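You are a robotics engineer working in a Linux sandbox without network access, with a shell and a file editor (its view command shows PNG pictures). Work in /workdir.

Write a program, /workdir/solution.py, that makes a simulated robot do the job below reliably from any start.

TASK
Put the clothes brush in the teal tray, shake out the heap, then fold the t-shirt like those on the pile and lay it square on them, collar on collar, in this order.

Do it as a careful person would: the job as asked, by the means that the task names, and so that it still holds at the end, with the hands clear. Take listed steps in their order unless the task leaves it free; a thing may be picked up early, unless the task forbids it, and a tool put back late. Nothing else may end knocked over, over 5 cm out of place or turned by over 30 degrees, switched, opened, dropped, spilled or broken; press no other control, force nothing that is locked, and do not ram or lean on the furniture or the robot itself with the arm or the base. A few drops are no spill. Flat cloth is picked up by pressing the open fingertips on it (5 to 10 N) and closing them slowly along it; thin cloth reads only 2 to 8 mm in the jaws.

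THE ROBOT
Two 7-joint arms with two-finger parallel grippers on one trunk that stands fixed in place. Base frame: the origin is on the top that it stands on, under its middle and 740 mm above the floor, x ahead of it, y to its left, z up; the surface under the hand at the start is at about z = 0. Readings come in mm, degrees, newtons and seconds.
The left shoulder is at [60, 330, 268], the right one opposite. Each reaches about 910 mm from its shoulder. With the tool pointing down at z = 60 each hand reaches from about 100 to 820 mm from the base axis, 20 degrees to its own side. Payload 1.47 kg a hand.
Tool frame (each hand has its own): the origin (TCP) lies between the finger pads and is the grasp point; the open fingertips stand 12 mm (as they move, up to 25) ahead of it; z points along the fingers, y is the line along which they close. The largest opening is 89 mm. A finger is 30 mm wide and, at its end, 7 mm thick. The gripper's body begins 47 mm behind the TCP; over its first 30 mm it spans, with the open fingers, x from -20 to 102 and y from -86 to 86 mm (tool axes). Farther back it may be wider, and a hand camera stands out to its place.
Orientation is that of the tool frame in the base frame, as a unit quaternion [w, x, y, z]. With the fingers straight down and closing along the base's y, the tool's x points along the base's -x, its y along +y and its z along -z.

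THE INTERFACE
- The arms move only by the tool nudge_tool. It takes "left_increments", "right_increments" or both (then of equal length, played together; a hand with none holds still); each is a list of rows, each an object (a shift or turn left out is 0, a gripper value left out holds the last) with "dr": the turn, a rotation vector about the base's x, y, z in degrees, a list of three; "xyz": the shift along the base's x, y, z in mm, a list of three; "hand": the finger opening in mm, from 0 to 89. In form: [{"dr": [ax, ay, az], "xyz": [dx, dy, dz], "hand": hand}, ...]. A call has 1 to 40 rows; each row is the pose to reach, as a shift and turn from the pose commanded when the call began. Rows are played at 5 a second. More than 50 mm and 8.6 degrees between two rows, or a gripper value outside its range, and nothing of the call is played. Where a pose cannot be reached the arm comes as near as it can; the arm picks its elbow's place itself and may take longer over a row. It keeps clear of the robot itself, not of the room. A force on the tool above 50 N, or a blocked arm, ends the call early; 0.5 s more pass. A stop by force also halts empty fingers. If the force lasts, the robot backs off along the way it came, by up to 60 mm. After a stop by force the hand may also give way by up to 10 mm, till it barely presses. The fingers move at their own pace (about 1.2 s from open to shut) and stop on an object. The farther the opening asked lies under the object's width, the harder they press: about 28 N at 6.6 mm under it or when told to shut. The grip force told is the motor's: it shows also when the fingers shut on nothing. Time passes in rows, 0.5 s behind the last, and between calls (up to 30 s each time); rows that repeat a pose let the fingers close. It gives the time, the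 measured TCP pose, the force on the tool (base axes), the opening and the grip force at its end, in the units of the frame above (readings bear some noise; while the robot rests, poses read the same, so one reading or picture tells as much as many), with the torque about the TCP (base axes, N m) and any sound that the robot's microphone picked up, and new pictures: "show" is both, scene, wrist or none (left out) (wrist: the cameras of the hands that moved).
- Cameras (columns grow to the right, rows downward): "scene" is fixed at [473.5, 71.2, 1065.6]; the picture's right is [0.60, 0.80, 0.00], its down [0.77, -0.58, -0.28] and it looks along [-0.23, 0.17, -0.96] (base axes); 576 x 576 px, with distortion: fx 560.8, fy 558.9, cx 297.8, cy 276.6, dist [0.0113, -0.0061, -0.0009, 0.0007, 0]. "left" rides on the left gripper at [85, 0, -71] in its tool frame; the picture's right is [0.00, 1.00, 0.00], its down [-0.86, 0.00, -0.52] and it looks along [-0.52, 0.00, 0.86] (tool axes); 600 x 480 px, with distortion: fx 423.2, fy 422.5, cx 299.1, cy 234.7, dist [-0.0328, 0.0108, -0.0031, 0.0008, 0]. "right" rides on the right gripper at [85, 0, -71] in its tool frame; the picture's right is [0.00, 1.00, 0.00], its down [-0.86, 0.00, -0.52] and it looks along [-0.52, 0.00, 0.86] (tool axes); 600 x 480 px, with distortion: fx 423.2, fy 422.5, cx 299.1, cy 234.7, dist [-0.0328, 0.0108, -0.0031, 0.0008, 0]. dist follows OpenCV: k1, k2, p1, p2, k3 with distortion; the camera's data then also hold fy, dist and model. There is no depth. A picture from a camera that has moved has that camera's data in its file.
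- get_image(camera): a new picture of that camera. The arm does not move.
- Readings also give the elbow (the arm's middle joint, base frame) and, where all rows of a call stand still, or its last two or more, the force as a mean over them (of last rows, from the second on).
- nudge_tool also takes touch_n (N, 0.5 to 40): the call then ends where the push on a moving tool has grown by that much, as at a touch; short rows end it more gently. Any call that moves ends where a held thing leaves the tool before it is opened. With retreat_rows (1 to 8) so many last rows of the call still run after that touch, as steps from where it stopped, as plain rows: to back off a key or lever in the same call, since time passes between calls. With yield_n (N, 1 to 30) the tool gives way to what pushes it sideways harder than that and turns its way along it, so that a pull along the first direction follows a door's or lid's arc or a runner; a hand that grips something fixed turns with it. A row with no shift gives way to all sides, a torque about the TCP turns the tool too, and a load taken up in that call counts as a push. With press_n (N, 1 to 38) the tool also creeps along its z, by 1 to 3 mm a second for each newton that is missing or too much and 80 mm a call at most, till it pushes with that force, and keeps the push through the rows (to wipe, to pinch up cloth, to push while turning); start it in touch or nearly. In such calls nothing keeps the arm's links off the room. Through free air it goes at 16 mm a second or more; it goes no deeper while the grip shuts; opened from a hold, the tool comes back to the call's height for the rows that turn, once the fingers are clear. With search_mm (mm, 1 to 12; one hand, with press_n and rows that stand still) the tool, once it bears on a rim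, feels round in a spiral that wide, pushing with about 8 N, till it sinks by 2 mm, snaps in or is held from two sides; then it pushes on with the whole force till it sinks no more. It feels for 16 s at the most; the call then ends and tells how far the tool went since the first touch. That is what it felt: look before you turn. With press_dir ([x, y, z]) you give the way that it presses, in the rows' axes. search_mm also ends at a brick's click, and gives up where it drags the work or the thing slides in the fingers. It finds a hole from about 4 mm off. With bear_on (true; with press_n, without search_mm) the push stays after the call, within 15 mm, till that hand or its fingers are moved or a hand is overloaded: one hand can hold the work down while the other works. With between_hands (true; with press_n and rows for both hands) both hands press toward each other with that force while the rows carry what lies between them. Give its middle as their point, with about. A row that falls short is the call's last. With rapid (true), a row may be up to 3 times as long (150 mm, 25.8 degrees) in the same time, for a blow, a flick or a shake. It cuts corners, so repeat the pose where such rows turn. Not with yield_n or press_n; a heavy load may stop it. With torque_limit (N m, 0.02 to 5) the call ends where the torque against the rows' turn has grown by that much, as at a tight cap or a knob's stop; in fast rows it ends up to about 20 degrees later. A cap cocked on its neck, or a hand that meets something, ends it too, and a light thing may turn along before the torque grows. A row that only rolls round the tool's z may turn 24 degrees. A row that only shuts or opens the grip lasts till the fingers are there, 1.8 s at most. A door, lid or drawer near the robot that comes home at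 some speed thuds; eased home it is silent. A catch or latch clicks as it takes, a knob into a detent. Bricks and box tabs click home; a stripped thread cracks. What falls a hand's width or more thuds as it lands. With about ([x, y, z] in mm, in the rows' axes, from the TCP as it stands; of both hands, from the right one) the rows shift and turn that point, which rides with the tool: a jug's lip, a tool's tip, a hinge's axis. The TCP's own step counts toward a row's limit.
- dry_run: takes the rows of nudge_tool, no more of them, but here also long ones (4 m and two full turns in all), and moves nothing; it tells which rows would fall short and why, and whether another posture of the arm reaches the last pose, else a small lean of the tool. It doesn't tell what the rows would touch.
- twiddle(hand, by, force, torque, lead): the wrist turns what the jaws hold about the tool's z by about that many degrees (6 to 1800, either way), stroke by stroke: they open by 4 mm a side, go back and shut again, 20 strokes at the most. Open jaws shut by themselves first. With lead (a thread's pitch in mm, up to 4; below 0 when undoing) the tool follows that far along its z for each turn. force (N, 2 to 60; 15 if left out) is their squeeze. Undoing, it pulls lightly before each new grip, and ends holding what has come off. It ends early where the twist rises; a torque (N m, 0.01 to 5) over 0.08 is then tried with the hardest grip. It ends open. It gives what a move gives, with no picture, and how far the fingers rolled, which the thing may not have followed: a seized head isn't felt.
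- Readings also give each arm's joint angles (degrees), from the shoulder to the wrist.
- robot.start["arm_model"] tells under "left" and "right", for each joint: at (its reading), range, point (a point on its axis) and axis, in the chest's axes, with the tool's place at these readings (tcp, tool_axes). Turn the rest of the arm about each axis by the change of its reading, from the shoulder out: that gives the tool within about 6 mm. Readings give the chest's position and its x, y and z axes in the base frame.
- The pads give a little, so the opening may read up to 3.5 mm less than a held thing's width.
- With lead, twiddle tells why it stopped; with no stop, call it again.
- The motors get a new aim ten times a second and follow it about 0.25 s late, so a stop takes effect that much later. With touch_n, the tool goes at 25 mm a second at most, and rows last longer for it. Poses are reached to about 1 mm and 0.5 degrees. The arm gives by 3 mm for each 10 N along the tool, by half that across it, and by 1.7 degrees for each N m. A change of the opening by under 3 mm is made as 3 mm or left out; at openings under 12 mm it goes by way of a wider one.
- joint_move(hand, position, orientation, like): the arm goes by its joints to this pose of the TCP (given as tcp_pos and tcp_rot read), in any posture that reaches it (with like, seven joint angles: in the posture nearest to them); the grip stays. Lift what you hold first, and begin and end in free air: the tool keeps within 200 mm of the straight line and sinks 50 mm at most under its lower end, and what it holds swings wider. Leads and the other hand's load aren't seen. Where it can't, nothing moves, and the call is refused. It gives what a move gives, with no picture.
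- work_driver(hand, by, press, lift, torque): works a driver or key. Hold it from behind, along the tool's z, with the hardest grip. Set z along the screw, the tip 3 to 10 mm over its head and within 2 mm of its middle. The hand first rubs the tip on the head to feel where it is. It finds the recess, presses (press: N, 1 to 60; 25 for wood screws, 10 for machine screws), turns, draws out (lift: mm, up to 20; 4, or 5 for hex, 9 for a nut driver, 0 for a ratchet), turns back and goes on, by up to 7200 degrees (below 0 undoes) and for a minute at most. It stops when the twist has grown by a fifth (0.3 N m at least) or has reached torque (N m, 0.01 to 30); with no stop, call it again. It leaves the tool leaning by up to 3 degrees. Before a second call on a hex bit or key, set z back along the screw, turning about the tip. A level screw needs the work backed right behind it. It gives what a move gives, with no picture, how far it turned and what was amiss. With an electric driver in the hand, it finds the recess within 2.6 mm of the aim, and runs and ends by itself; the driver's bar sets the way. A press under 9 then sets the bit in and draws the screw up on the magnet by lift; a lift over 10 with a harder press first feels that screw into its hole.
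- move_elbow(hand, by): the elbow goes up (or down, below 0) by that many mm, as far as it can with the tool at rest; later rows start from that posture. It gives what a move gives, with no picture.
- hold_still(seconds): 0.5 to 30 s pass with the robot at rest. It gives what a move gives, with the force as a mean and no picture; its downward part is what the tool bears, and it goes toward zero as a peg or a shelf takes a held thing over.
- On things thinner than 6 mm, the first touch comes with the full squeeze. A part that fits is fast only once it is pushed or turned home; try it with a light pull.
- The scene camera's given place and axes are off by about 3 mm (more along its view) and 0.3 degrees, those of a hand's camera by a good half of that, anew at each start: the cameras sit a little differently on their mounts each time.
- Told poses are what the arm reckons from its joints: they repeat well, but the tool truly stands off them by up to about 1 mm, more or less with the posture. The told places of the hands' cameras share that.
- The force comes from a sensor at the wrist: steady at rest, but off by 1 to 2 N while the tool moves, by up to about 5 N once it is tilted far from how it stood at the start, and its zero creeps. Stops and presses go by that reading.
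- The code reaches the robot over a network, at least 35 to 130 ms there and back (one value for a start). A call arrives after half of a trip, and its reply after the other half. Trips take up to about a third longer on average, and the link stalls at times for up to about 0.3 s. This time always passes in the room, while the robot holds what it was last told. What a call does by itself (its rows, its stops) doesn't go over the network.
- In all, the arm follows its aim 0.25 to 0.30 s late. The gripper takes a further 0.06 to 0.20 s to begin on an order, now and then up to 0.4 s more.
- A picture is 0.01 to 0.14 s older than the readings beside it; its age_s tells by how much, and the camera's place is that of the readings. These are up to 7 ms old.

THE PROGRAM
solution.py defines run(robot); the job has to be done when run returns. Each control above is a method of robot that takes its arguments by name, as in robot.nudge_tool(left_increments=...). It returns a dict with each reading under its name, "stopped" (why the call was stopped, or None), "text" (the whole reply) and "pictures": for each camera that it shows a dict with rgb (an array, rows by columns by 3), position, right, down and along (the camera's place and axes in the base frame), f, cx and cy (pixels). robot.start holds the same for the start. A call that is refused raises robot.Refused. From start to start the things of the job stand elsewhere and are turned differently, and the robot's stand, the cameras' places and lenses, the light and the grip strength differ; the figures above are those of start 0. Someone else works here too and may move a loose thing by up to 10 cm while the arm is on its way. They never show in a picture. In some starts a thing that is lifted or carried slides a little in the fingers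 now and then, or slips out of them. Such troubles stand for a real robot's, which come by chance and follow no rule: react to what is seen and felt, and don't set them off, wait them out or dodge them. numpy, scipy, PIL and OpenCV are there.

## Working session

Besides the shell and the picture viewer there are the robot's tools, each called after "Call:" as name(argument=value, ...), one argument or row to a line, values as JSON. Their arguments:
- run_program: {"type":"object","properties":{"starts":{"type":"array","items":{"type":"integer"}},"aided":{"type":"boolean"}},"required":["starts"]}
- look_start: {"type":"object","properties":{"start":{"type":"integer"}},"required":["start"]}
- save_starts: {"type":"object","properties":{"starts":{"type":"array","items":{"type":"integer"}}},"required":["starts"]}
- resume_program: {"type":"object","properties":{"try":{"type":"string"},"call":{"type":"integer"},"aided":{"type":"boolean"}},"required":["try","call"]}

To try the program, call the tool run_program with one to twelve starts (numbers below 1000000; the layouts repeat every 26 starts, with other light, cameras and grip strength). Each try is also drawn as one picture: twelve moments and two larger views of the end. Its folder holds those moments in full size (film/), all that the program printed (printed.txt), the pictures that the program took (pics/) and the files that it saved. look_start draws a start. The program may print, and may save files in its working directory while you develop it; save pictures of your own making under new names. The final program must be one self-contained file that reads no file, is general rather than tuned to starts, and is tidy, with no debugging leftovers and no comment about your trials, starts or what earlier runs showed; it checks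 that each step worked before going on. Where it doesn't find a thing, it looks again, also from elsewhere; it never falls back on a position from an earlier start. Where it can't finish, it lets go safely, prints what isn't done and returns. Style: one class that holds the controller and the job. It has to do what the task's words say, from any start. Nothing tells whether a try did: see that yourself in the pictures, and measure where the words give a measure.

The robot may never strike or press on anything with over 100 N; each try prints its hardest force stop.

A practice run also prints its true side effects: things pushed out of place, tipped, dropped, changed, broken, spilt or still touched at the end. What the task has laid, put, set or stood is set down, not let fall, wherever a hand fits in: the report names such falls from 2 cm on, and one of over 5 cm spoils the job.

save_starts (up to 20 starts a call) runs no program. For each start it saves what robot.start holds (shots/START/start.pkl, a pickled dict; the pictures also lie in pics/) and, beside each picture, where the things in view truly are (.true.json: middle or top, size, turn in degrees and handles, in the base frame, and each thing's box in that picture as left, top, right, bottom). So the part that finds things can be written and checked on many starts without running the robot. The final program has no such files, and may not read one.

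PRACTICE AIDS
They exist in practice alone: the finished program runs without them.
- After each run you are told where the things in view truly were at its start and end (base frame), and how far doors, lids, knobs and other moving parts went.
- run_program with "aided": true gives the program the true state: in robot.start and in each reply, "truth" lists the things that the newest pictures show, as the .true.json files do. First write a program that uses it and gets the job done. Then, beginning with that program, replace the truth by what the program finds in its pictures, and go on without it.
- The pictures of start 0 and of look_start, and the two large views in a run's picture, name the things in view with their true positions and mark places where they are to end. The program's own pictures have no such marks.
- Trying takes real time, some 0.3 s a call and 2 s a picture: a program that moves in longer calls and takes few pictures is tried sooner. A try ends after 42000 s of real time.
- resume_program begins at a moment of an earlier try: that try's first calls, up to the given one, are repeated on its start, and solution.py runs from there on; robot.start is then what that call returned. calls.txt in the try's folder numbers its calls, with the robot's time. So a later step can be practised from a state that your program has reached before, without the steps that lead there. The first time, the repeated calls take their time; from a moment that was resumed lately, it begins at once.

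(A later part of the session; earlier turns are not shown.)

View /workdir/tmp/side.png

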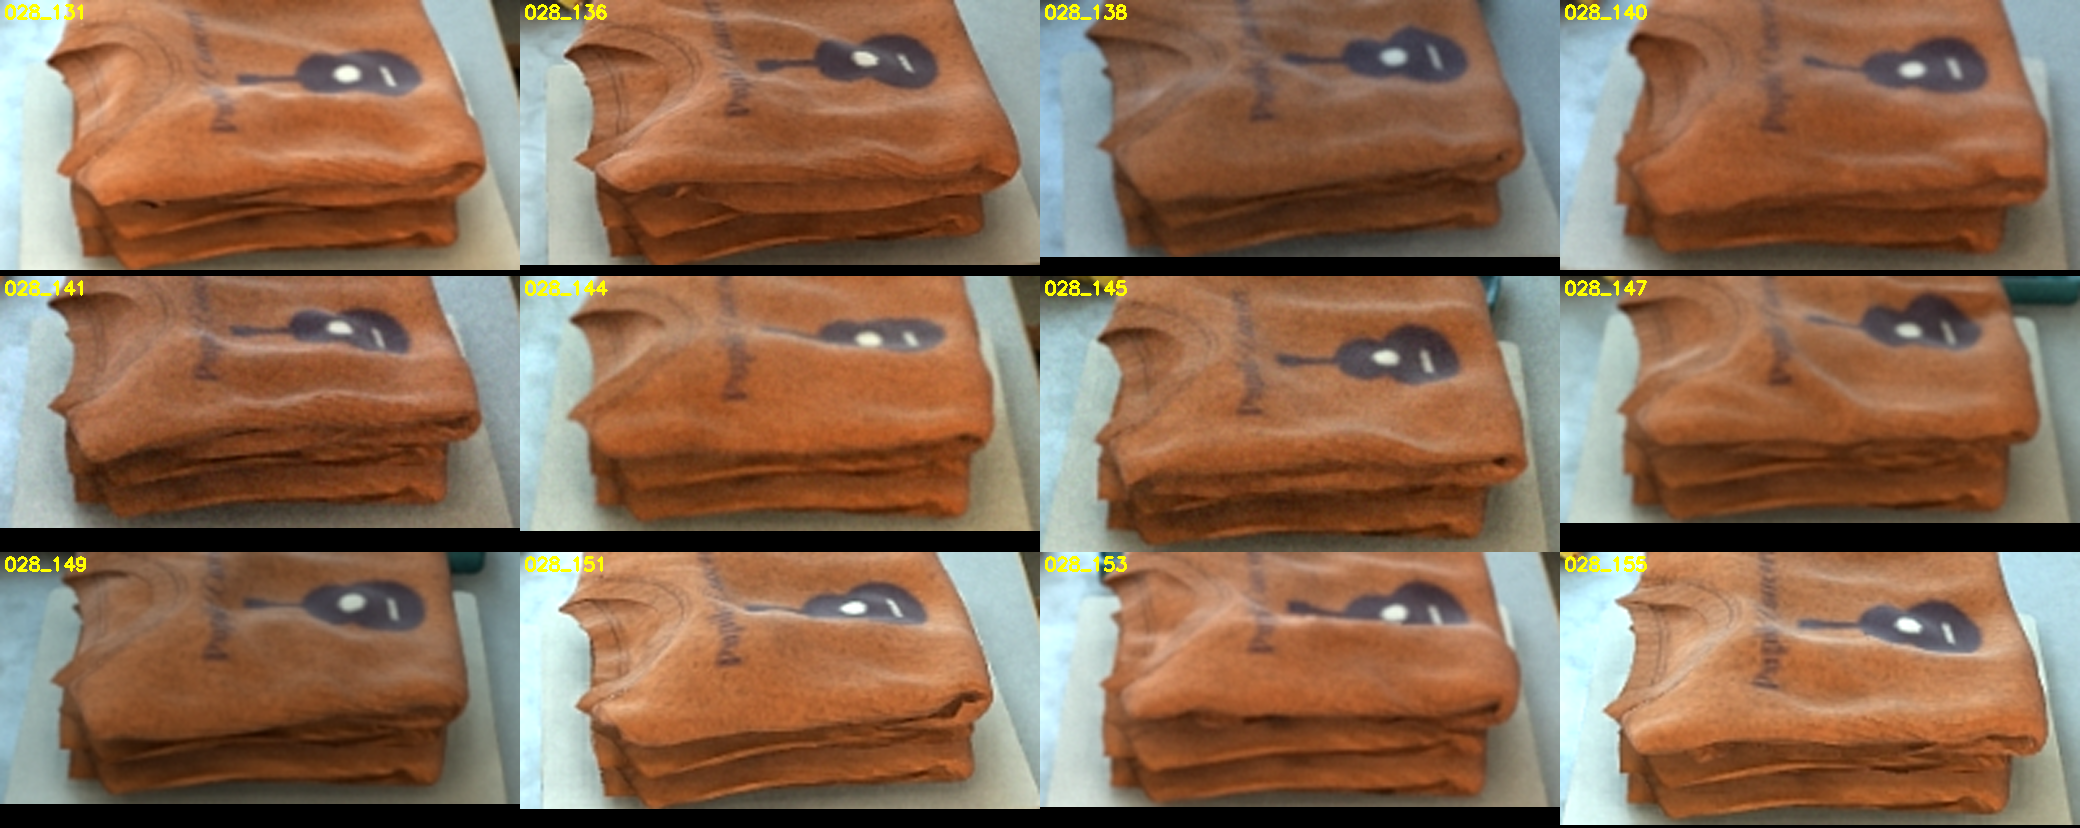

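View /workdir/tmp/close.png

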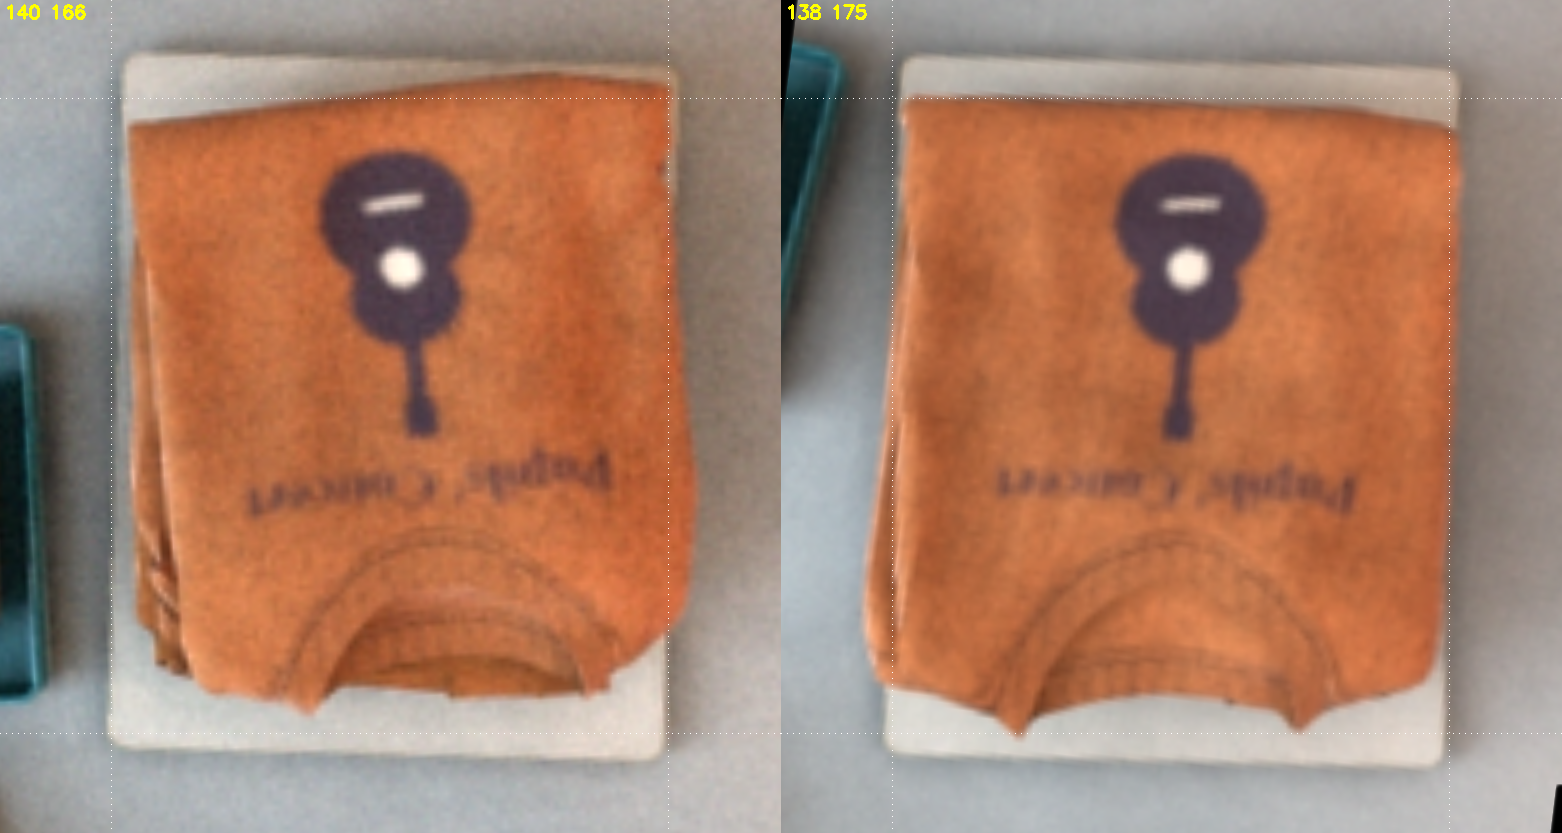

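View /workdir/runs/028_start141/film.png

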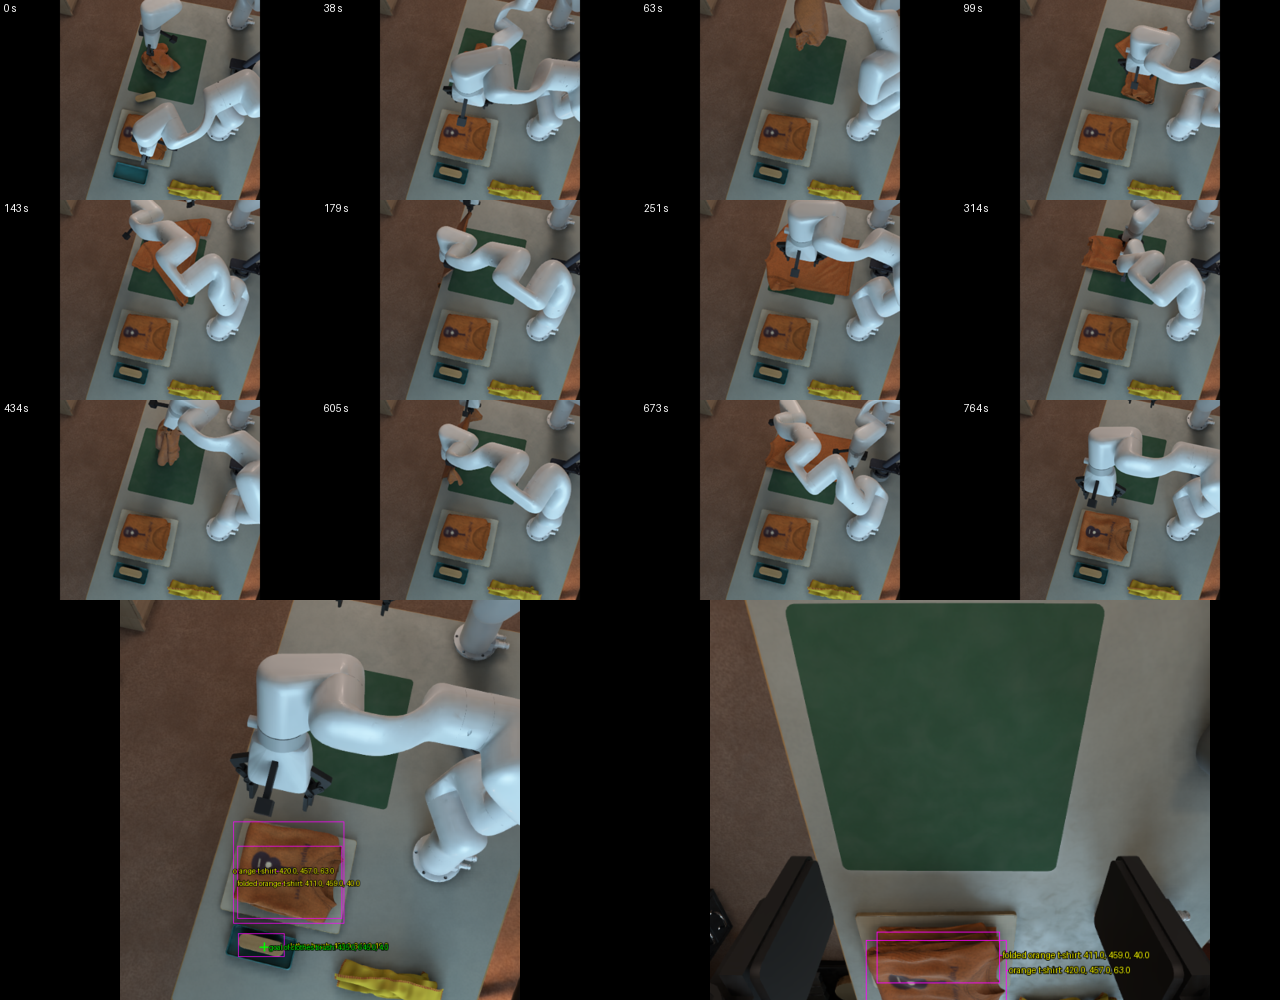

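```bash
cd /workdir && sed -n 1,420p solution.py
```

```text
"""Put the brush in its tray, shake out the t-shirt, fold it and lay it on the pile.

Lengths are in mm and angles in degrees, in the base frame. All seeing is done in top views: the
hand cameras' pictures, projected on a level plane and scaled so that the bare table reads white.
"""
import contextlib
import itertools
import re

import cv2
import numpy as np
from scipy.ndimage import map_coordinates
from scipy.spatial.transform import Rotation
from scipy.stats import theilslopes

HANDS = ("left", "right")
OTHER = {"left": "right", "right": "left"}
SIDE = {"left": 1, "right": -1}
SHOULDER = {"left": np.array([60.0, 330.0, 268.0]), "right": np.array([60.0, -330.0, 268.0])}
OUTWARD = {"left": -90, "right": -270}                  # yaws that put each camera on its own side
ASIDE = {"left": (370, 420), "right": (370, -420)}      # where a hand waits

TIP = 24.5                          # the fingertips stand this far ahead of the TCP
PILE_TOP = 50

CELL = 2.0                          # size of a top view's pixel
CORNER = np.array([40.0, -440.0])   # place of a top view's first pixel
GRID = np.stack(np.meshgrid(np.arange(40, 680, CELL), np.arange(-440, 820, CELL)), -1)

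# The flat shirt, as (up from the hem, to the left of its middle line).
HEM_CORNER, ARMPIT, CUFF, SHOULDER_END = np.array([(0, 172), (282, 176), (360, 270), (435, 149.0)])
MIRROR = np.array([1, -1])
HALF = np.array([(0, 0), HEM_CORNER, ARMPIT, (268, 208), CUFF, SHOULDER_END, (470, 68), (482, 56), (465, 25)])
SHIRT = np.vstack([HALF, HALF[::-1] * MIRROR])
PRINT = np.array([(272, -20), (272, 20), (300, 29), (340, 20), (382, 0), (340, -20), (300, -29)])
SEAMS = [np.array(seam) * (1, side) for side in (1, -1) for seam in (
    [(18, 0), (18, 165)], [ARMPIT, (320, 150), (370, 143), SHOULDER_END], [(465, 72), (450, 45), (446, 0)])]
HEM_LINE, SIDE_LINE = np.array([(50, 172), HEM_CORNER, (0, 0)]), np.array([(20, 172), (260, 176)])
SHOULDER_LINE, CUFF_LINE = np.array([(420, 173), SHOULDER_END, (455, 103)]), np.array([(330, 250), CUFF, (378, 241)])
LOWER_BODY = np.array([(150, 174), HEM_CORNER, HEM_CORNER * MIRROR, (150, -174)])
COLLAR_LINE, COLLAR = np.array([SHOULDER_END, (465, 80)]), 476
SHIRT_AREA = 172000.0


# ---------------------------------------------------------------- geometry

def unit(v):
    return np.asarray(v, float) / max(np.linalg.norm(v), 1e-9)


def left_of(v):
    """The vector turned by a quarter turn, anticlockwise."""
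    return np.array([-v[1], v[0]])


def heading(v):
    return np.degrees(np.arctan2(v[1], v[0]))


def direction(angle):
    return np.array([np.cos(np.radians(angle)), np.sin(np.radians(angle))])


def wrap(angle, period=360):
    return (angle + period / 2) % period - period / 2


def tilt(lean):
    """The turn that swings a downward tool toward the level vector lean, by its length."""
    return Rotation.from_rotvec([lean[1], -lean[0], 0], degrees=True)


def attitude(yaw, lean):
    return tilt(lean) * Rotation.from_euler("yz", [180, yaw], degrees=True)


def bearing(hand, point):
    return heading(np.asarray(point[:2]) - SHOULDER[hand][:2])


def lean_to_reach(hand, point):
    """The least lean with which the hand gets to a point far from or close to its shoulder."""
    offset = np.asarray(point, float) - SHOULDER[hand]
    radius = np.hypot(*offset[:2])
    if radius < 220:
        return unit(offset[:2]) * (radius - 220) / 4.7
    angles = np.radians(np.arange(0, 91))
    along = radius * np.sin(angles) - offset[2] * np.cos(angles) - 247 - TIP
    across = np.abs(radius * np.cos(angles) + offset[2] * np.sin(angles)) - 76
    wrist = np.hypot(along, across)
    return unit(offset[:2]) * (np.argmax(wrist < 615) if wrist.min() < 615 else wrist.argmin())


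def level_line(hand, point, wish):
    """The closing line nearest to wish on which both fingertips touch, however the hand must lean."""
    lean = lean_to_reach(hand, np.r_[point, 0])
    lines = (direction(heading(wish) + turn) for turn in sorted(range(-90, 91, 3), key=abs))
    return next(line for line in lines if abs(line @ lean) < 4)


def choose_yaws(points, closings, turn=0.0, ends=None, beside=None):
    """Yaws for closing along these lines that suit the wrists and keep the cameras apart.

    The hands go on to the points ends, turning by turn on the way; beside is where an idle hand is.
    """
    ends = ends or points

    def cost(yaws):
        twists = [abs(yaws[h] + t - bearing(h, p[h]) + 180) for h in points
                  for p, t in ((points, 0), (ends, turn))]
        total = sum(twist + 20 * max(0, twist - 165) for twist in twists)
        if len(points) == 2:
            left, right = ([points[h] - k * direction(yaws[h]) for k in (0, 85)] for h in HANDS)
            gap = min(np.linalg.norm(a - b) for a in left for b in right)
            total += 100 * max(0, 125 - gap)
        elif beside is not None:
            total += sum(100 * max(0, 140 - np.linalg.norm(points[h] - 85 * direction(yaws[h]) - beside))
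                         for h in points)
        return total

    options = [wrap(heading(closings[h]) - 90, 180) + np.arange(-540, 181, 180) for h in points]
    return min((dict(zip(points, yaws)) for yaws in itertools.product(*options)), key=cost)


def each(hands=HANDS, step=70, hold=0, **goal):
    """A leg with the same goal for these hands; a value may also be given per hand, as a dict."""
    leg = {h: {k: v[h] if isinstance(v, dict) else v for k, v in goal.items()} for h in hands}
    return {**leg, "step": step, "hold": hold}


def pair(middle, angle, span):
    """Places of two hands, span apart about middle; angle points from the right to the left."""
    return {h: np.asarray(middle) + SIDE[h] * span / 2 * direction(angle) for h in HANDS}


def assignments(ends):
    """The ways to give an edge's two ends to the hands without crossing the arms."""
    ways = sorted((dict(zip(HANDS, order)) for order in (ends, ends[::-1])),
                  key=lambda way: way["right"][1] - way["left"][1])
    return [way for way in ways if abs(wrap(heading(way["left"] - way["right"]) - 90)) < 112
            and all(140 < np.linalg.norm(way[h] - SHOULDER[h][:2]) < 790
                    and np.linalg.norm(way[h] - SHOULDER[OTHER[h]][:2]) > 185 for h in HANDS)]


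def airing_place(angle):
    """Where two hands hold the shirt up: toward the nearer hand's side, to keep the arms apart."""
    return np.array([400, -20 - 80 * np.cos(np.radians(angle))])


# ---------------------------------------------------------------- seeing

def project(picture, points):
    """Columns and rows at which the picture shows these points."""
    rays = points - np.asarray(picture["position"], float)
    depth = np.maximum(rays @ np.asarray(picture["along"]), 1e-3)
    x = np.clip(rays @ np.asarray(picture["right"]) / depth, -2, 2)
    y = np.clip(rays @ np.asarray(picture["down"]) / depth, -2, 2)
    k1, k2, p1, p2, k3 = picture.get("dist", [0] * 5)
    r2 = x * x + y * y
    gain = 1 + r2 * (k1 + r2 * (k2 + r2 * k3))
    u = picture["f"] * (x * gain + 2 * p1 * x * y + p2 * (r2 + 2 * x * x)) + picture["cx"]
    v = picture.get("fy", picture["f"]) * (y * gain + p1 * (r2 + 2 * y * y) + 2 * p2 * x * y)
    return np.where(r2 < 2, u, -1), v + picture["cy"]


def top_view(pictures, height):
    """Log colours of the plane at this height, relative to the table; NaN where it is unseen."""
    points = np.dstack([GRID, np.full(GRID.shape[:2], height)])
    view = np.full(points.shape, np.nan, np.float32)
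    nearest = np.full(GRID.shape[:2], np.inf)
    for picture in pictures:
        rows, columns = picture["rgb"].shape[:2]
        u, v = project(picture, points)
        seen = (u > 1) & (u < columns - 2) & (v > 1) & (v < rows - 2)
        seen &= (v < 0.6 * rows) | (abs(u - columns / 2) < columns / 6)   # above or between fingers
        colours = np.log(4 + cv2.remap(np.asarray(picture["rgb"], np.float32), u.astype(np.float32),
                                       v.astype(np.float32), cv2.INTER_LINEAR))
        red, yellow = hues(colours)
        table = seen & (GRID[..., 0] < 590) & (abs(red + 0.05) < 0.14) & (abs(yellow - 0.08) < 0.18)
        colours -= np.median(colours[table], 0) if table.sum() > 200 else (4.55, 4.6, 4.53)
        distance = np.linalg.norm(GRID - picture["position"][:2], axis=-1)
        better = seen & (distance < nearest)
        view[better], nearest[better] = colours[better], distance[better]
    return view


def hues(view):
    """How much redder than green, and how much greener than blue, each pixel is."""
    smooth = cv2.GaussianBlur(view, (3, 3), 0)
    return smooth[..., 0] - smooth[..., 1], smooth[..., 1] - smooth[..., 2]


def morph(mask, operation, size):
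    kernel = cv2.getStructuringElement(cv2.MORPH_ELLIPSE, (int(size / CELL) | 1,) * 2)
    return cv2.morphologyEx(mask.astype(np.uint8), operation, kernel) > 0


def blobs(mask):
    """The mask's connected parts with their holes filled, the largest first."""
    contours = cv2.findContours(mask.astype(np.uint8), cv2.RETR_EXTERNAL, cv2.CHAIN_APPROX_NONE)[0]
    return [cv2.drawContours(np.zeros(mask.shape, np.uint8), [c], 0, 1, -1) > 0
            for c in sorted(contours, key=cv2.contourArea, reverse=True)[:6]]


def print_mask(view):
    red, yellow = hues(view)
    purple = (red > 0.1) & (yellow < 0.05) & (view[..., 1] < -0.3) & (GRID[..., 0] < 595)
    return morph(purple, cv2.MORPH_OPEN, 6)


def table_edge(view):
    """How far ahead the table ends."""
    bare = np.nan_to_num(view[..., 2], nan=-9) > -0.4
    ends = GRID[0, -1 - bare[:, ::-1].argmax(1), 0]
    ends = ends[bare.any(1) & (ends > 560) & (ends < 650)]
    return np.median(ends) if len(ends) else 560


def cloth_mask(view, pale=True):
    """Orange cloth with its print. Pale takes in what daylight bleaches, but also wood on the table."""
    red, yellow = hues(view)
    orange = (red > 0.3) & (red + yellow > 0.68)
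    if pale:
        on_table = (GRID[..., 0] < table_edge(view) - 6) & (GRID[..., 1] > -365)
        orange |= (red > 0.22) & (red + yellow > 0.42) & on_table
    orange = morph(orange, cv2.MORPH_OPEN, 6)
    printed = morph(print_mask(view), cv2.MORPH_DILATE, 10) & morph(orange, cv2.MORPH_CLOSE, 90)
    return morph(orange | printed, cv2.MORPH_CLOSE, 6)


def brush_mask(view):
    red, yellow = hues(view)
    wood = (red > 0.08) & (red < 0.38) & (yellow > 0.16) & (yellow < 0.55)
    return morph(wood & (GRID[..., 0] < 606), cv2.MORPH_OPEN, 14)


def tray_mask(view):
    red, yellow = hues(view)
    return morph((red < -0.35) & (yellow < 0.04), cv2.MORPH_OPEN, 6)


def sample(image, points):
    """The image's values at these places of the plane."""
    cells = (np.asarray(points) - CORNER) / CELL
    return map_coordinates(image.astype(np.float32), [cells[..., 1], cells[..., 0]], order=1)


def rectangle(mask):
    """The smallest rectangle round a mask: middle, long axis, length and width."""
    box = cv2.boxPoints(cv2.minAreaRect(GRID[mask].astype(np.float32))).astype(float)
    short, long = sorted((box[1] - box[0], box[2] - box[1]), key=np.linalg.norm)
    return {"middle": box.mean(0), "axis": unit(long), "length": np.linalg.norm(long) + CELL,
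            "width": np.linalg.norm(short) + CELL}


def find_rectangle(mask, lengths, widths):
    """The largest well filled part of the mask with a length and a width in these ranges."""
    for blob in blobs(mask):
        box = rectangle(blob)
        if (lengths[0] < box["length"] < lengths[1] and widths[0] < box["width"] < widths[1]
                and blob.sum() * CELL ** 2 > 0.7 * box["length"] * box["width"]):
            return box
    return None


def see_brush(pictures, base=0):
    return find_rectangle(brush_mask(top_view(pictures, base + 28)), (92, 135), (24, 54))


def see_tray(pictures):
    return find_rectangle(tray_mask(top_view(pictures, 18)), (148, 180), (64, 92))


def lies_in(brush, tray):
    if not brush:
        return False
    along, across = abs(in_frame((tray["middle"], tray["axis"]), brush["middle"]))
    return along < 28 and across < 22 and abs(brush["axis"] @ tray["axis"]) > 0.94


def print_middle(view, mask):
    """The middle of the picture printed on this cloth; NaN if none shows."""
    parts = blobs(print_mask(view) & mask)
    return GRID[parts[0]].mean(0) if parts and parts[0].sum() > 300 else np.full(2, np.nan)


def see_pile(pictures):
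    """The pile's rectangle, with its axis pointing from the collar to the fold, and its print's place."""
    mask = morph(cloth_mask(top_view(pictures, PILE_TOP - 8), False) & (GRID[..., 1] > 230), cv2.MORPH_OPEN, 30)
    pile = find_rectangle(mask, (205, 290), (185, 260))
    if pile:
        if abs(pile["axis"][1]) > abs(pile["axis"][0]):
            pile.update(axis=left_of(pile["axis"]), length=pile["width"], width=pile["length"])
        pile["axis"] = pile["axis"] * np.sign(pile["axis"][0])
        pile.update(frame=(pile["middle"], pile["axis"]), print=print_middle(top_view(pictures, PILE_TOP), mask))
    return pile


def outline(mask):
    """The mask's edge, anticlockwise, as points 3 mm apart."""
    contours = cv2.findContours(mask.astype(np.uint8), cv2.RETR_EXTERNAL, cv2.CHAIN_APPROX_NONE)[0]
    contour = max(contours, key=len)
    points = CORNER + CELL * contour[::1 if cv2.contourArea(contour, True) > 0 else -1, 0]
    points = np.mean([np.roll(points, k, 0) for k in (-1, 0, 1)], 0)
    points = np.vstack([points, points[:1]])
    way = np.r_[0, np.cumsum(np.linalg.norm(np.diff(points, axis=0), axis=1))]
    return np.stack([np.interp(np.arange(0, way[-1], 3), way, points[:, k]) for k in (0, 1)], 1)


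def free_corner(mask):
    """The corner of the cloth that stands out most from it, if possible in the middle of the work place."""
    edge, cloth = outline(mask), GRID[mask]
    crowding = np.array([(np.linalg.norm(cloth - point, axis=1) < 60).sum() for point in edge])
    handy = (abs(edge[:, 0] - 380) < 205) & (abs(edge[:, 1]) < 270)
    return edge[np.argmin(crowding + len(cloth) * ~handy)]


def grip_point(mask, point, radius=32):
    """A place on the table just inside the cloth at this point of its edge."""
    cloth = GRID[mask & (GRID[..., 0] < 598)]
    nearest = cloth[np.linalg.norm(cloth - point, axis=1).argmin()]
    return cloth[np.linalg.norm(cloth - nearest, axis=1) < radius].mean(0)


def in_frame(frame, points):
    """Points as (up the shirt from its hem, to the left of its middle line)."""
    origin, up = frame
    return (np.asarray(points) - origin) @ np.array([up, left_of(up)]).T


def from_frame(frame, along, across):
    origin, up = frame
    return origin + np.multiply.outer(along, up) + np.multiply.outer(across, left_of(up))


def profile(cloth, axis, stations, half=6):
    """The cloth's lowest and highest other coordinate at these stations of one axis."""
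    slices = [cloth[abs(cloth[:, axis] - station) < half, 1 - axis] for station in stations]
    return np.array([(s.min(), s.max()) if len(s) else (np.nan, np.nan) for s in slices])


def bulge(rim):
    """How far an evenly sampled edge stands out from the straight line that most of it follows."""
    levelled = rim - theilslopes(rim)[0] * np.arange(len(rim))
    return levelled.max() - np.median(levelled)


def outermost(mask, frame, side, low, high):
    """The point of the cloth that lies farthest to one side, between two heights of the shirt."""
    cloth = in_frame(frame, GRID[mask])
    return from_frame(frame, *cloth[(side * cloth[:, 1] + 1000 * (cloth[:, 0] > low) * (cloth[:, 0] < high)).argmax()])


def creases(view, mask):
    """The strength of dark lines, seams and folds, on the cloth."""
    shade = cv2.GaussianBlur(np.nan_to_num(view[..., :2].mean(-1)), (0, 0), 0.8)
    valleys = cv2.morphologyEx(shade, cv2.MORPH_BLACKHAT, np.ones((7, 7), np.uint8))
    return valleys * morph(mask & ~morph(print_mask(view), cv2.MORPH_DILATE, 12), cv2.MORPH_ERODE, 12)


def match_shirt(view, mask):
    """The frame in which a flat shirt best explains the cloth's outline, seams and print."""
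    step = 3
    clues = [mask, ~mask, morph(mask, cv2.MORPH_GRADIENT, 6) & (GRID[..., 0] < table_edge(view)),
             print_mask(view) & mask, np.clip(creases(view, mask) - 0.05, 0, 0.1)]
    clues = [cv2.blur(clue.astype(np.float32), (step, step))[:400:step, ::step] for clue in clues]

    def drawn(frame, lines, blur=0.0):
        image = np.zeros((121, 121), np.float32)
        lines = [np.round(16 * (from_frame(frame, *line.T) / (step * CELL) + 60)).astype(np.int32) for line in lines]
        if blur:
            return cv2.GaussianBlur(cv2.polylines(image, lines, False, 1, shift=4), (0, 0), blur)
        return cv2.fillPoly(image, lines, 1, shift=4)

    def fit(angle):
        frame = (-270 * direction(angle), direction(angle))
        whole, body = drawn(frame, [SHIRT]), drawn(frame, [np.clip(SHIRT, (0, -172), (500, 172))])
        weights = [whole, -0.1 * whole - 0.2 * body, 18 * drawn(frame, [SHIRT], 1.2),
                   25 * drawn(frame, [PRINT]), 120 * drawn(frame, SEAMS, 1.0)]
        score = sum(cv2.filter2D(clue, -1, weight, borderType=cv2.BORDER_CONSTANT)
                    for clue, weight in zip(clues, weights))
        row, column = np.unravel_index(score.argmax(), score.shape)
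        return score.max(), angle, (GRID[row * step, column * step] + frame[0], frame[1])

    rough = sorted(map(fit, range(0, 360, 6)), key=lambda found: -found[0])[:3]
    fine = (fit(found[1] + turn) for found in rough for turn in (-3, -1.5, 0, 1.5, 3))
    return refine(mask, max(fine, key=lambda found: found[0])[2])


def dotted(line):
    """Points about 8 mm apart along a line."""
    return np.vstack([np.linspace(a, b, int(np.linalg.norm(b - a) / 8) + 2) for a, b in zip(line, line[1:])])


def refine(mask, frame, line=SHIRT, capture=9):
    """The frame, shifted and turned to fit a line of the flat shirt to the outline near it."""
    edge, model = outline(mask), dotted(line)
    for limit in np.maximum(capture - 2 * np.arange(30), 9):
        gaps = np.linalg.norm(from_frame(frame, *model.T)[:, None] - edge, axis=-1)
        near = (gaps.min(1) < limit) & (edge[gaps.argmin(1), 0] < 600)
        if near.sum() < 50:
            break
        ours, seen = model[near], edge[gaps.argmin(1)[near]]
        spread = (ours - ours.mean(0)).T @ (seen - seen.mean(0))
        up = unit([spread[0, 0] + spread[1, 1], spread[0, 1] - spread[1, 0]])
        frame = (from_frame((seen.mean(0), up), *-ours.mean(0)), up)
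    return frame


def misfit(mask, frame, lines, sides=(1, -1)):
    """How far the cloth's outline lies, nearly everywhere, from these lines of the flat shirt's."""
    edge = outline(mask)
    dots = [from_frame(frame, *(dotted(line) * (1, side)).T) for line in lines for side in sides]
    dots = [np.minimum(points, (max(edge[:, 0].max(), 600), np.inf)) for points in dots]   # cloth may hang over
    return max(np.percentile(np.linalg.norm(points[:, None] - edge, axis=-1).min(1), 90) for points in dots)


def clear_edges(mask, frame):
    """The shirt's edges that two hands could hold: how doubtful each is, its name and its ends."""
    def ends(where, *points):
```

```bash
cd /workdir && sed -n 420,800p solution.py
```

```text
    def ends(where, *points):
        return [from_frame(where, *point + 12 * unit(point - (240, 0))) for point in points]

    skewed = refine(mask, frame, LOWER_BODY, 45)
    edges = [(2 * misfit(mask, where, [HEM_LINE]) + extra, "hem", ends(where, HEM_CORNER, HEM_CORNER * MIRROR))
             for where, extra in ((frame, -16), (skewed, -4))]
    edges.append((8 + misfit(mask, frame, [SHOULDER_LINE]), "shoulders",
                  ends(frame, SHOULDER_END, SHOULDER_END * MIRROR)))
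    for side in (1, -1):
        for doubt, line, end in ((35, CUFF_LINE, CUFF), (45, SHOULDER_LINE, SHOULDER_END)):
            edges.append((doubt + misfit(mask, frame, [SIDE_LINE, line], [side]), "side",
                          ends(frame, HEM_CORNER * (1, side), end * (1, side))))
    return edges


def shows_front(view, mask, frame):
    along, across = np.moveaxis(in_frame(frame, GRID), -1, 0)
    return (print_mask(view) & mask & (abs(along - 320) < 75) & (abs(across) < 50)).sum() > 40


def creased(view, mask, frame, low, high, half):
    """The percentage of creases in this part of the cloth."""
    along, across = np.moveaxis(in_frame(frame, GRID), -1, 0)
    part = (along > low) & (along < high) & (abs(across) < half)
    return 100 * (creases(view, mask)[part] > 0.15).sum() / max(part.sum(), 1)


def lies_open(view, mask, frame, patience):
    """Whether the shirt lies flat and straight before the robot, hem first, with its sleeves beside it."""
    return (frame[1][0] > 0.985 and -50 < frame[0][1] < 25
            and misfit(mask, frame, [HEM_LINE, SIDE_LINE]) < 15 * patience
            and misfit(mask, frame, [COLLAR_LINE]) < 20 * patience
            and min(sleeve_reach(mask, frame, side) for side in (1, -1)) > 235 - 40 * patience
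            and creased(view, mask, frame, 30, 430, 135) < 1.2 * patience
            and creased(view, mask, frame, 0, 80, 172) < 2 * patience)


def sleeve_reach(mask, frame, side):
    return side * in_frame(frame, outermost(mask, frame, side, 280, 440))[1]


def turned_cuffs(view, mask, frame):
    """For each hand on whose side the cuff is turned back: whether it shows on top of the sleeve."""
    along, across = np.moveaxis(in_frame(frame, GRID), -1, 0)
    lines, band = creases(view, mask) > 0.07, morph(mask, cv2.MORPH_ERODE, 20) & (abs(along - 345) < 35)
    sleeves = {h: band & (SIDE[h] * across > 162) for h in HANDS if sleeve_reach(mask, frame, SIDE[h]) < 242}
    return {h: lines[sleeve].sum() > 0.09 * sleeve.sum() for h, sleeve in sleeves.items()}


# ---------------------------------------------------------------- the robot and its job

class ShirtFolder:
    """Moves the arms and does the job. A step that fails raises RuntimeError."""

    ROUNDS = 16                       # the most regrasps to get the shirt open
    ATTEMPTS = 4                      # how often the folding is begun at the most
    LAST_CALL = 700                   # the folding is not begun anew after so many seconds

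    def __init__(self, robot):
        self.robot = robot
        self.reading = robot.start
        self.aim = {h: self.pose(h) for h in HANDS}
        self.unloaded = {h: np.zeros(3) for h in HANDS}
        self.pile = None
        self.shaken = False
        self.stacked = False          # whether the shirt has been taken over the pile
        self.leeway = 0               # mm added to the limits of the checks; grows with each attempt

    # ------------------------------------------------------------ moving

    def pose(self, hand):
        """The measured pose, in the form of an aim: x, y, z of the fingertips, yaw, lean x, lean y."""
        w, x, y, z = self.reading[hand + "_tcp_rot"]
        turn = Rotation.from_quat([x, y, z, w])
        fingers = turn.apply([0, 0, 1.0])
        tips = self.reading[hand + "_tcp_pos"] + TIP * fingers
        lean = unit(fingers[:2]) * np.degrees(np.arctan2(np.hypot(*fingers[:2]), -fingers[2]))
        yaw = heading((tilt(lean).inv() * turn).apply([-1.0, 0, 0]))
        middle = bearing(hand, tips) - 180
        return np.r_[tips, middle + wrap(yaw - middle), lean]

    def force(self, hand):
        return np.array(self.reading[hand + "_force"]) - self.unloaded[hand]

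    def holds_cloth(self, hand):
        return 1.2 < self.reading[hand + "_opening"] < 24

    def path(self, legs, most_turn):
        """The rows of these legs: per hand that moves, a list of (aim, opening or None)."""
        hands = [h for h in HANDS if any(h in leg for leg in legs)]
        now = {h: self.aim[h] for h in hands}
        rows = {h: [] for h in hands}
        for leg in legs:
            goals, count = {}, 1
            for hand in hands:
                wish, goal = leg.get(hand, {}), now[hand].copy()
                goal[:2] = wish.get("at", goal[:2])
                goal[2] = wish.get("z", goal[2])
                if "at" in wish or "z" in wish:
                    middle = bearing(hand, goal) - 180
                    goal[3] = np.clip(wish.get("yaw", goal[3]), middle - 170, middle + 170)
                    goal[4:] = lean_to_reach(hand, goal[:3]) + wish.get("lean", 0)
                change = goal - now[hand]
                count = max(count, np.linalg.norm(change[:3]) / leg.get("step", 70),
                            np.linalg.norm(change[3:]) / most_turn)
                goals[hand] = goal
            count = int(np.ceil(count))
            for hand in hands:
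                way = np.linspace(now[hand], goals[hand], count + 1)[1:]
                rows[hand] += zip([*way, *[goals[hand]] * leg.get("hold", 0)],
                                  itertools.chain([leg.get(hand, {}).get("opening")], itertools.repeat(None)))
            now = goals
        return rows

    def increments(self, hand, rows):
        """These rows as the robot takes them: shifts and turns of the TCP from the present aim."""
        start = attitude(self.aim[hand][3], self.aim[hand][4:])
        origin = self.aim[hand][:3] - start.apply([0, 0, TIP])
        increments, turn = [], np.zeros(3)
        for aim, opening in rows:
            goal = attitude(aim[3], aim[4:])
            least = (goal * start.inv()).as_rotvec(degrees=True)
            turn = min(least, least - 360 * unit(least), key=lambda way: np.linalg.norm(way - turn))
            increments.append({"xyz": (aim[:3] - goal.apply([0, 0, TIP]) - origin).tolist(), "dr": turn.tolist(),
                               **({} if opening is None else {"hand": float(opening)})})
        return increments

    def move(self, *legs, show="none", touch=None, most=12):
        """Play legs one after the other, most rows a call; with touch, return whether a touch ended them.

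        A leg maps a hand to its goal (at, z, yaw, lean, opening; what is left out stays) and may
        give step (mm a row) and hold (rows to wait at its end).
        """
        rows = self.path(legs, 6 if touch else 18)
        options = {"touch_n": touch} if touch else {"rapid": True}
        while left := min(map(len, rows.values()), default=0):
            count = int(np.ceil(left / np.ceil(left / most)))
            options.update({h + "_increments": self.increments(h, rows[h][:count]) for h in rows})
            try:
                self.reading = self.robot.nudge_tool(show=show if count == left else "none", **options)
            except self.robot.Refused as refusal:
                self.reading = self.robot.hold_still(seconds=0.5)
                self.aim.update({h: self.pose(h) for h in rows})
                raise RuntimeError(f"a move was refused: {refusal}") from None
            short = re.search(r"out of reach.*?row (\d+)", self.reading["text"])
            count = np.clip(int(short[1]), 1, count) if short else count
            off = max(np.linalg.norm(self.pose(h)[:3] - rows[h][count - 1][0][:3]) for h in rows)
            ended = self.reading["stopped"] or (off > 30 and "out of reach")
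            self.aim.update({h: self.pose(h) if ended or short else rows[h][count - 1][0] for h in rows})
            if ended and touch:
                return True
            if ended:
                raise RuntimeError(f"a move ended early: {ended}")
            rows = {h: rows[h][count:] for h in rows}
        return False

    def can_reach(self, *legs):
        """Whether the arms could play these legs; nothing moves."""
        rows = self.path([{**leg, "step": 150, "hold": 0} for leg in legs], 30)
        reply = self.robot.dry_run(**{h + "_increments": self.increments(h, rows[h][:40]) for h in rows})
        return "fall short" not in reply["text"]

    def swing(self, hand, aim):
        """Take a hand to this aim by its joints, into the posture with the elbow straight up."""
        turn = attitude(aim[3], aim[4:])
        toward = -SIDE[hand] * bearing(hand, aim)
        posture = np.array([toward, -15, 0, 105, 0, 90, toward + SIDE[hand] * (aim[3] + 180)])
        with contextlib.suppress(self.robot.Refused):
            self.reading = self.robot.joint_move(hand=hand, position=(aim[:3] - turn.apply([0, 0, TIP])).tolist(),
                                                 orientation=np.roll(turn.as_quat(), 1).tolist(), like=posture.tolist())
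        self.aim[hand] = self.pose(hand)

    def untwist(self, most=180):
        """Undo the twist that the upper arms gather as they move, unless it is more than most."""
        for hand in HANDS:
            twist = self.reading[hand + "_joint angles"][2]
            if not -38 < twist < 56 and abs(twist) < most:
                self.swing(hand, self.aim[hand])

    def watch(self, places, z=490, yaws=OUTWARD, opening=89):
        """Take the hands' cameras to these places and return their pictures."""
        rise = {h: max(self.aim[h][2], 130) for h in places}
        self.move(each(places, 100, z=rise), each(places, 110, 2, at=places, z=z, yaw=yaws, opening=opening),
                  show="wrist")
        for hand in places:
            self.aim[hand] = self.pose(hand)
            self.unloaded[hand] = np.array(self.reading[hand + "_force"])
        return [self.reading["pictures"][h] for h in places]

    def watch_from_above(self, point):
        """Return the left camera's picture from straight above this point, with the hand leant for it."""
        self.watch({"left": point}, 450)
        self.move(each(["left"], hold=2, at=point - (0, 47), lean=(0, 20)), show="wrist")
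        return [self.reading["pictures"]["left"]]

    def stand_aside(self, hands):
        """Open these hands and take them to their own sides; by the joints, if the straight way is barred."""
        try:
            self.move(each(hands, 30, z={h: self.aim[h][2] + 8 for h in hands}, opening=60, hold=2))
            self.watch({h: ASIDE[h] for h in hands}, 380)
        except RuntimeError:
            for hand in hands * 2:
                self.swing(hand, np.r_[ASIDE[hand], 380, OUTWARD[hand], 0, 0])

    # ------------------------------------------------------------ the brush

    def search(self, what, finder, order):
        """Look along the table from several places until finder finds the thing."""
        for x, y in itertools.product((400, 490, 310), order):
            found = finder(self.watch({"left" if y > 0 else "right": (x, y)}, 450))
            if found:
                return found
        raise RuntimeError(f"the {what} is nowhere to be seen")

    def support(self, point):
        """The height of what a thing at this point lies on."""
        along, across = abs(in_frame(self.pile["frame"], point))
        return PILE_TOP if along < self.pile["length"] / 2 and across < self.pile["width"] / 2 else 0

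    def find_pile(self):
        self.pile = self.search("pile", see_pile, (545, 620, 470))

    def holds_brush(self):
        return 28 < self.reading["left_opening"] < 42

    def pick_brush(self):
        brush = self.search("brush", see_brush, (420, 270, 680, -300))
        base = self.support(brush["middle"])
        for z in (150, 125, 125):
            yaw = wrap(heading(brush["axis"]), 180) - 180
            closer = see_brush(self.watch({"left": brush["middle"]}, base + z, yaw, 70), base)
            if not closer:
                raise RuntimeError("the brush has moved")
            brush, shift = closer, np.linalg.norm(closer["middle"] - brush["middle"])
            if shift < 12:
                break
        yaw = wrap(heading(brush["axis"]), 180) - 180
        self.move(each(["left"], at=brush["middle"], yaw=yaw, z=base + 85), each(["left"], 25, z=base + 42))
        if self.move(each(["left"], 10, z=base + 13), touch=5):
            raise RuntimeError("the fingers met something above the brush")
        self.move(each(["left"], opening=25))
        if not self.holds_brush():
            self.move(each(["left"], opening=60))
            raise RuntimeError("the brush is not in the fingers")
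        self.move(each(["left"], 40, z=base + 110))

    def set_brush_down(self, tray):
        for _ in range(3):
            yaw = wrap(heading(tray["axis"]), 180) - 180
            beside = tray["middle"] - 45 * direction(yaw) + 125 * left_of(direction(yaw))
            tray = see_tray(self.watch({"left": beside}, 230, yaw, None)) or tray
            yaw = wrap(heading(tray["axis"]), 180) - 180
            self.move(each(["left"], at=tray["middle"], yaw=yaw, z=100), each(["left"], 25, z=46))
            self.move(each(["left"], 8, z=17.5), touch=5)
            if self.aim["left"][2] < 25:
                break
        self.move(each(["left"], opening=46), each(["left"], 30, z=60))

    def put_brush_away(self):
        self.watch({"right": (370, -300)})
        self.find_pile()
        tray = None
        for _ in range(12):
            with contextlib.suppress(RuntimeError):
                if not (tray and self.holds_brush()):
                    tray = self.search("tray", see_tray, (680, 760, 590))
                    if lies_in(see_brush([self.reading["pictures"]["left"]], 4), tray):
                        return
                    self.pick_brush()
                self.set_brush_down(tray)
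        if self.holds_brush():
            self.move(each(["left"], 20, z=13), touch=5)
        raise RuntimeError("the brush does not lie in the tray")

    # ------------------------------------------------------------ handling cloth

    def look(self):
        """A top view of the work place and the shirt's mask in it."""
        for x in (370, 440, 300):
            view = top_view(self.watch({"left": (x, 260), "right": (x, -300)}), 5)
            self.untwist()
            parts = blobs(cloth_mask(view) & (GRID[..., 1] < self.pile["middle"][1] - 140))
            if parts and parts[0].sum() * CELL ** 2 > 0.06 * SHIRT_AREA:
                return view, parts[0]
        raise RuntimeError("the t-shirt is nowhere to be seen")

    def feel_down(self, hands, force, floor):
        """Lower these hands until they touch; return the heights at which they press with this force."""
        for _ in range(6):
            loose = [h for h in hands if self.force(h)[2] < 2 and self.aim[h][2] > floor]
            if loose:
                self.move(each(loose, z={h: self.aim[h][2] - 3.5 for h in loose}))
        return {h: self.aim[h][2] + np.clip(0.3 * (self.force(h)[2] - force), -1.5, 8) for h in hands}

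    @staticmethod
    def approach(held, lines, yaws, top=3, opening=40):
        """The legs that set the open fingers on cloth this high, one of them on the point held."""
        middles = {h: held[h] - opening / 2 * lines[h] for h in held}
        return [each(held, 100, at=middles, z=top + 110, yaw=yaws, opening=opening),
                each(held, 40, z=top + 32), each(held, 16, z=top), each(held, z=top - 3)]

    def pinch(self, held, lines, yaws, top=3, opening=40):
        """Pinch flat cloth: both fingertips press on it, then one slides up to the other along the line."""
        for _ in range(2):
            self.move(*self.approach(held, lines, yaws, top, opening))
            heights = self.feel_down(held, 5, top - 20)
            self.move(each(held, z=heights), each(held, 7.5, 2, at=held, opening=0))
            held = {h: held[h] + 10 * lines[h] for h in held if not self.holds_cloth(h)}
            if not held:
                return
        raise RuntimeError("the fingers caught no cloth")

    def pinch_corner(self, hand, point, outward, top=3):
        """Pinch a corner or a tail of the heap across its width, and lift it a little."""
        lines = {hand: level_line(hand, point, left_of(outward))}
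        held = {hand: point + 22 * lines[hand]}
        self.pinch(held, lines, choose_yaws(held, lines, beside=self.aim[OTHER[hand]][:2]), top, 44)
        self.move(each([hand], 40, z=top + 110))
        self.check_hold([hand])

    def check_hold(self, hands=HANDS):
        if not all(map(self.holds_cloth, hands)):
            raise RuntimeError("the cloth is not in the fingers")

    def release(self, onward, hands=HANDS, stroke=45, rise=0):
        """Open the fingers while going onward, and stroke the cloth's edge flat with them."""
        def leg(step, way, up, **more):
            return each(hands, step, at={h: self.aim[h][:2] + way * np.asarray(onward) for h in hands},
                        z={h: self.aim[h][2] + up for h in hands}, **more)

        self.check_hold(hands)
        self.move(leg(7, 20, 0, opening=40), leg(13, stroke, rise), leg(35, stroke, 65))

    def let_go(self):
        """Lay down on the mat whatever cloth the hands hold up, and take them out of the way."""
        holding = [h for h in HANDS if self.holds_cloth(h) and self.aim[h][2] > 45]
        self.stand_aside([h for h in HANDS if h not in holding])
        if holding:
            span = min(np.linalg.norm(self.aim["left"][:2] - self.aim["right"][:2]), 500) * (len(holding) - 1)
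            with contextlib.suppress(RuntimeError):
                self.move(each(holding, z=480), each(holding, at=pair((480, -20), 90, span)),
                          each(holding, 50, at=pair((290, -20), 90, span), z=15))
            self.stand_aside(holding)

    # ------------------------------------------------------------ shaking out and spreading

    def hang_and_catch(self, hand):
        """Shake what one hand holds, trail it over the mat and pinch its far end with the other."""
        other, side = OTHER[hand], SIDE[hand]
        self.move(each(z={h: max(self.aim[h][2], 200) for h in HANDS}, opening={hand: None, other: 89}),
                  {hand: dict(at=(390, -side * 60), z=640, yaw=OUTWARD[hand]), "step": 80,
                   other: dict(at=(370, -side * 440), z=380, yaw=OUTWARD[other])})
        shake = [each([hand], 140, z=z) for z in (550, 640, 550, 640)]
        for size in (1, 0.55):        # what hangs short is trailed on a shorter and lower way
            self.move(*shake, each([hand], 50, at=(390, -20 - side * (430 * size - 300)), z=595 * size),
                      each([hand], 55, at=(390, -20 - side * (220 * size - 300)), z=350 * size),
                      {hand: dict(at=(390, -20 + side * 300), z=190 * size ** 2), "step": 55,
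                       other: dict(at=(370, -20 - side * 230), z=395)}, show="wrist", most=20)
            self.check_hold([hand])
            holder = self.aim[hand][:2]
            view = top_view([self.reading["pictures"][other]], 6)
            parts = blobs(cloth_mask(view) & (side * GRID[..., 1] < side * holder[1] - 90))
            if parts:
                cloth = GRID[parts[0]]
                point = grip_point(parts[0], cloth[np.linalg.norm(cloth - holder, axis=1).argmax()])
                if np.linalg.norm(point - holder) > 200 * size ** 0.3:
                    return self.pinch_corner(other, point, point - holder)
            shake = [each([hand], z=330)]
        raise RuntimeError("no end of the t-shirt lies on the table")

    def shake_out(self, mask):
        """Lift the heap by a corner, shake it, work round to holding two far ends, and lay it down."""
        corner = free_corner(mask)
        hand, point = "right" if corner[1] < 120 else "left", grip_point(mask, corner)
        self.move(each([OTHER[hand]], 110, at=ASIDE[OTHER[hand]]))
        self.pinch_corner(hand, point, corner - point)
        self.hang_and_catch(hand)
        for holder in (OTHER[hand], hand, OTHER[hand]):
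            self.hang_and_catch(holder)
            span = np.linalg.norm(self.aim["left"][:3] - self.aim["right"][:3])
            self.move(each(z=200), each(step=80, hold=1, at=pair(airing_place(90), 90, span), z=490))
```

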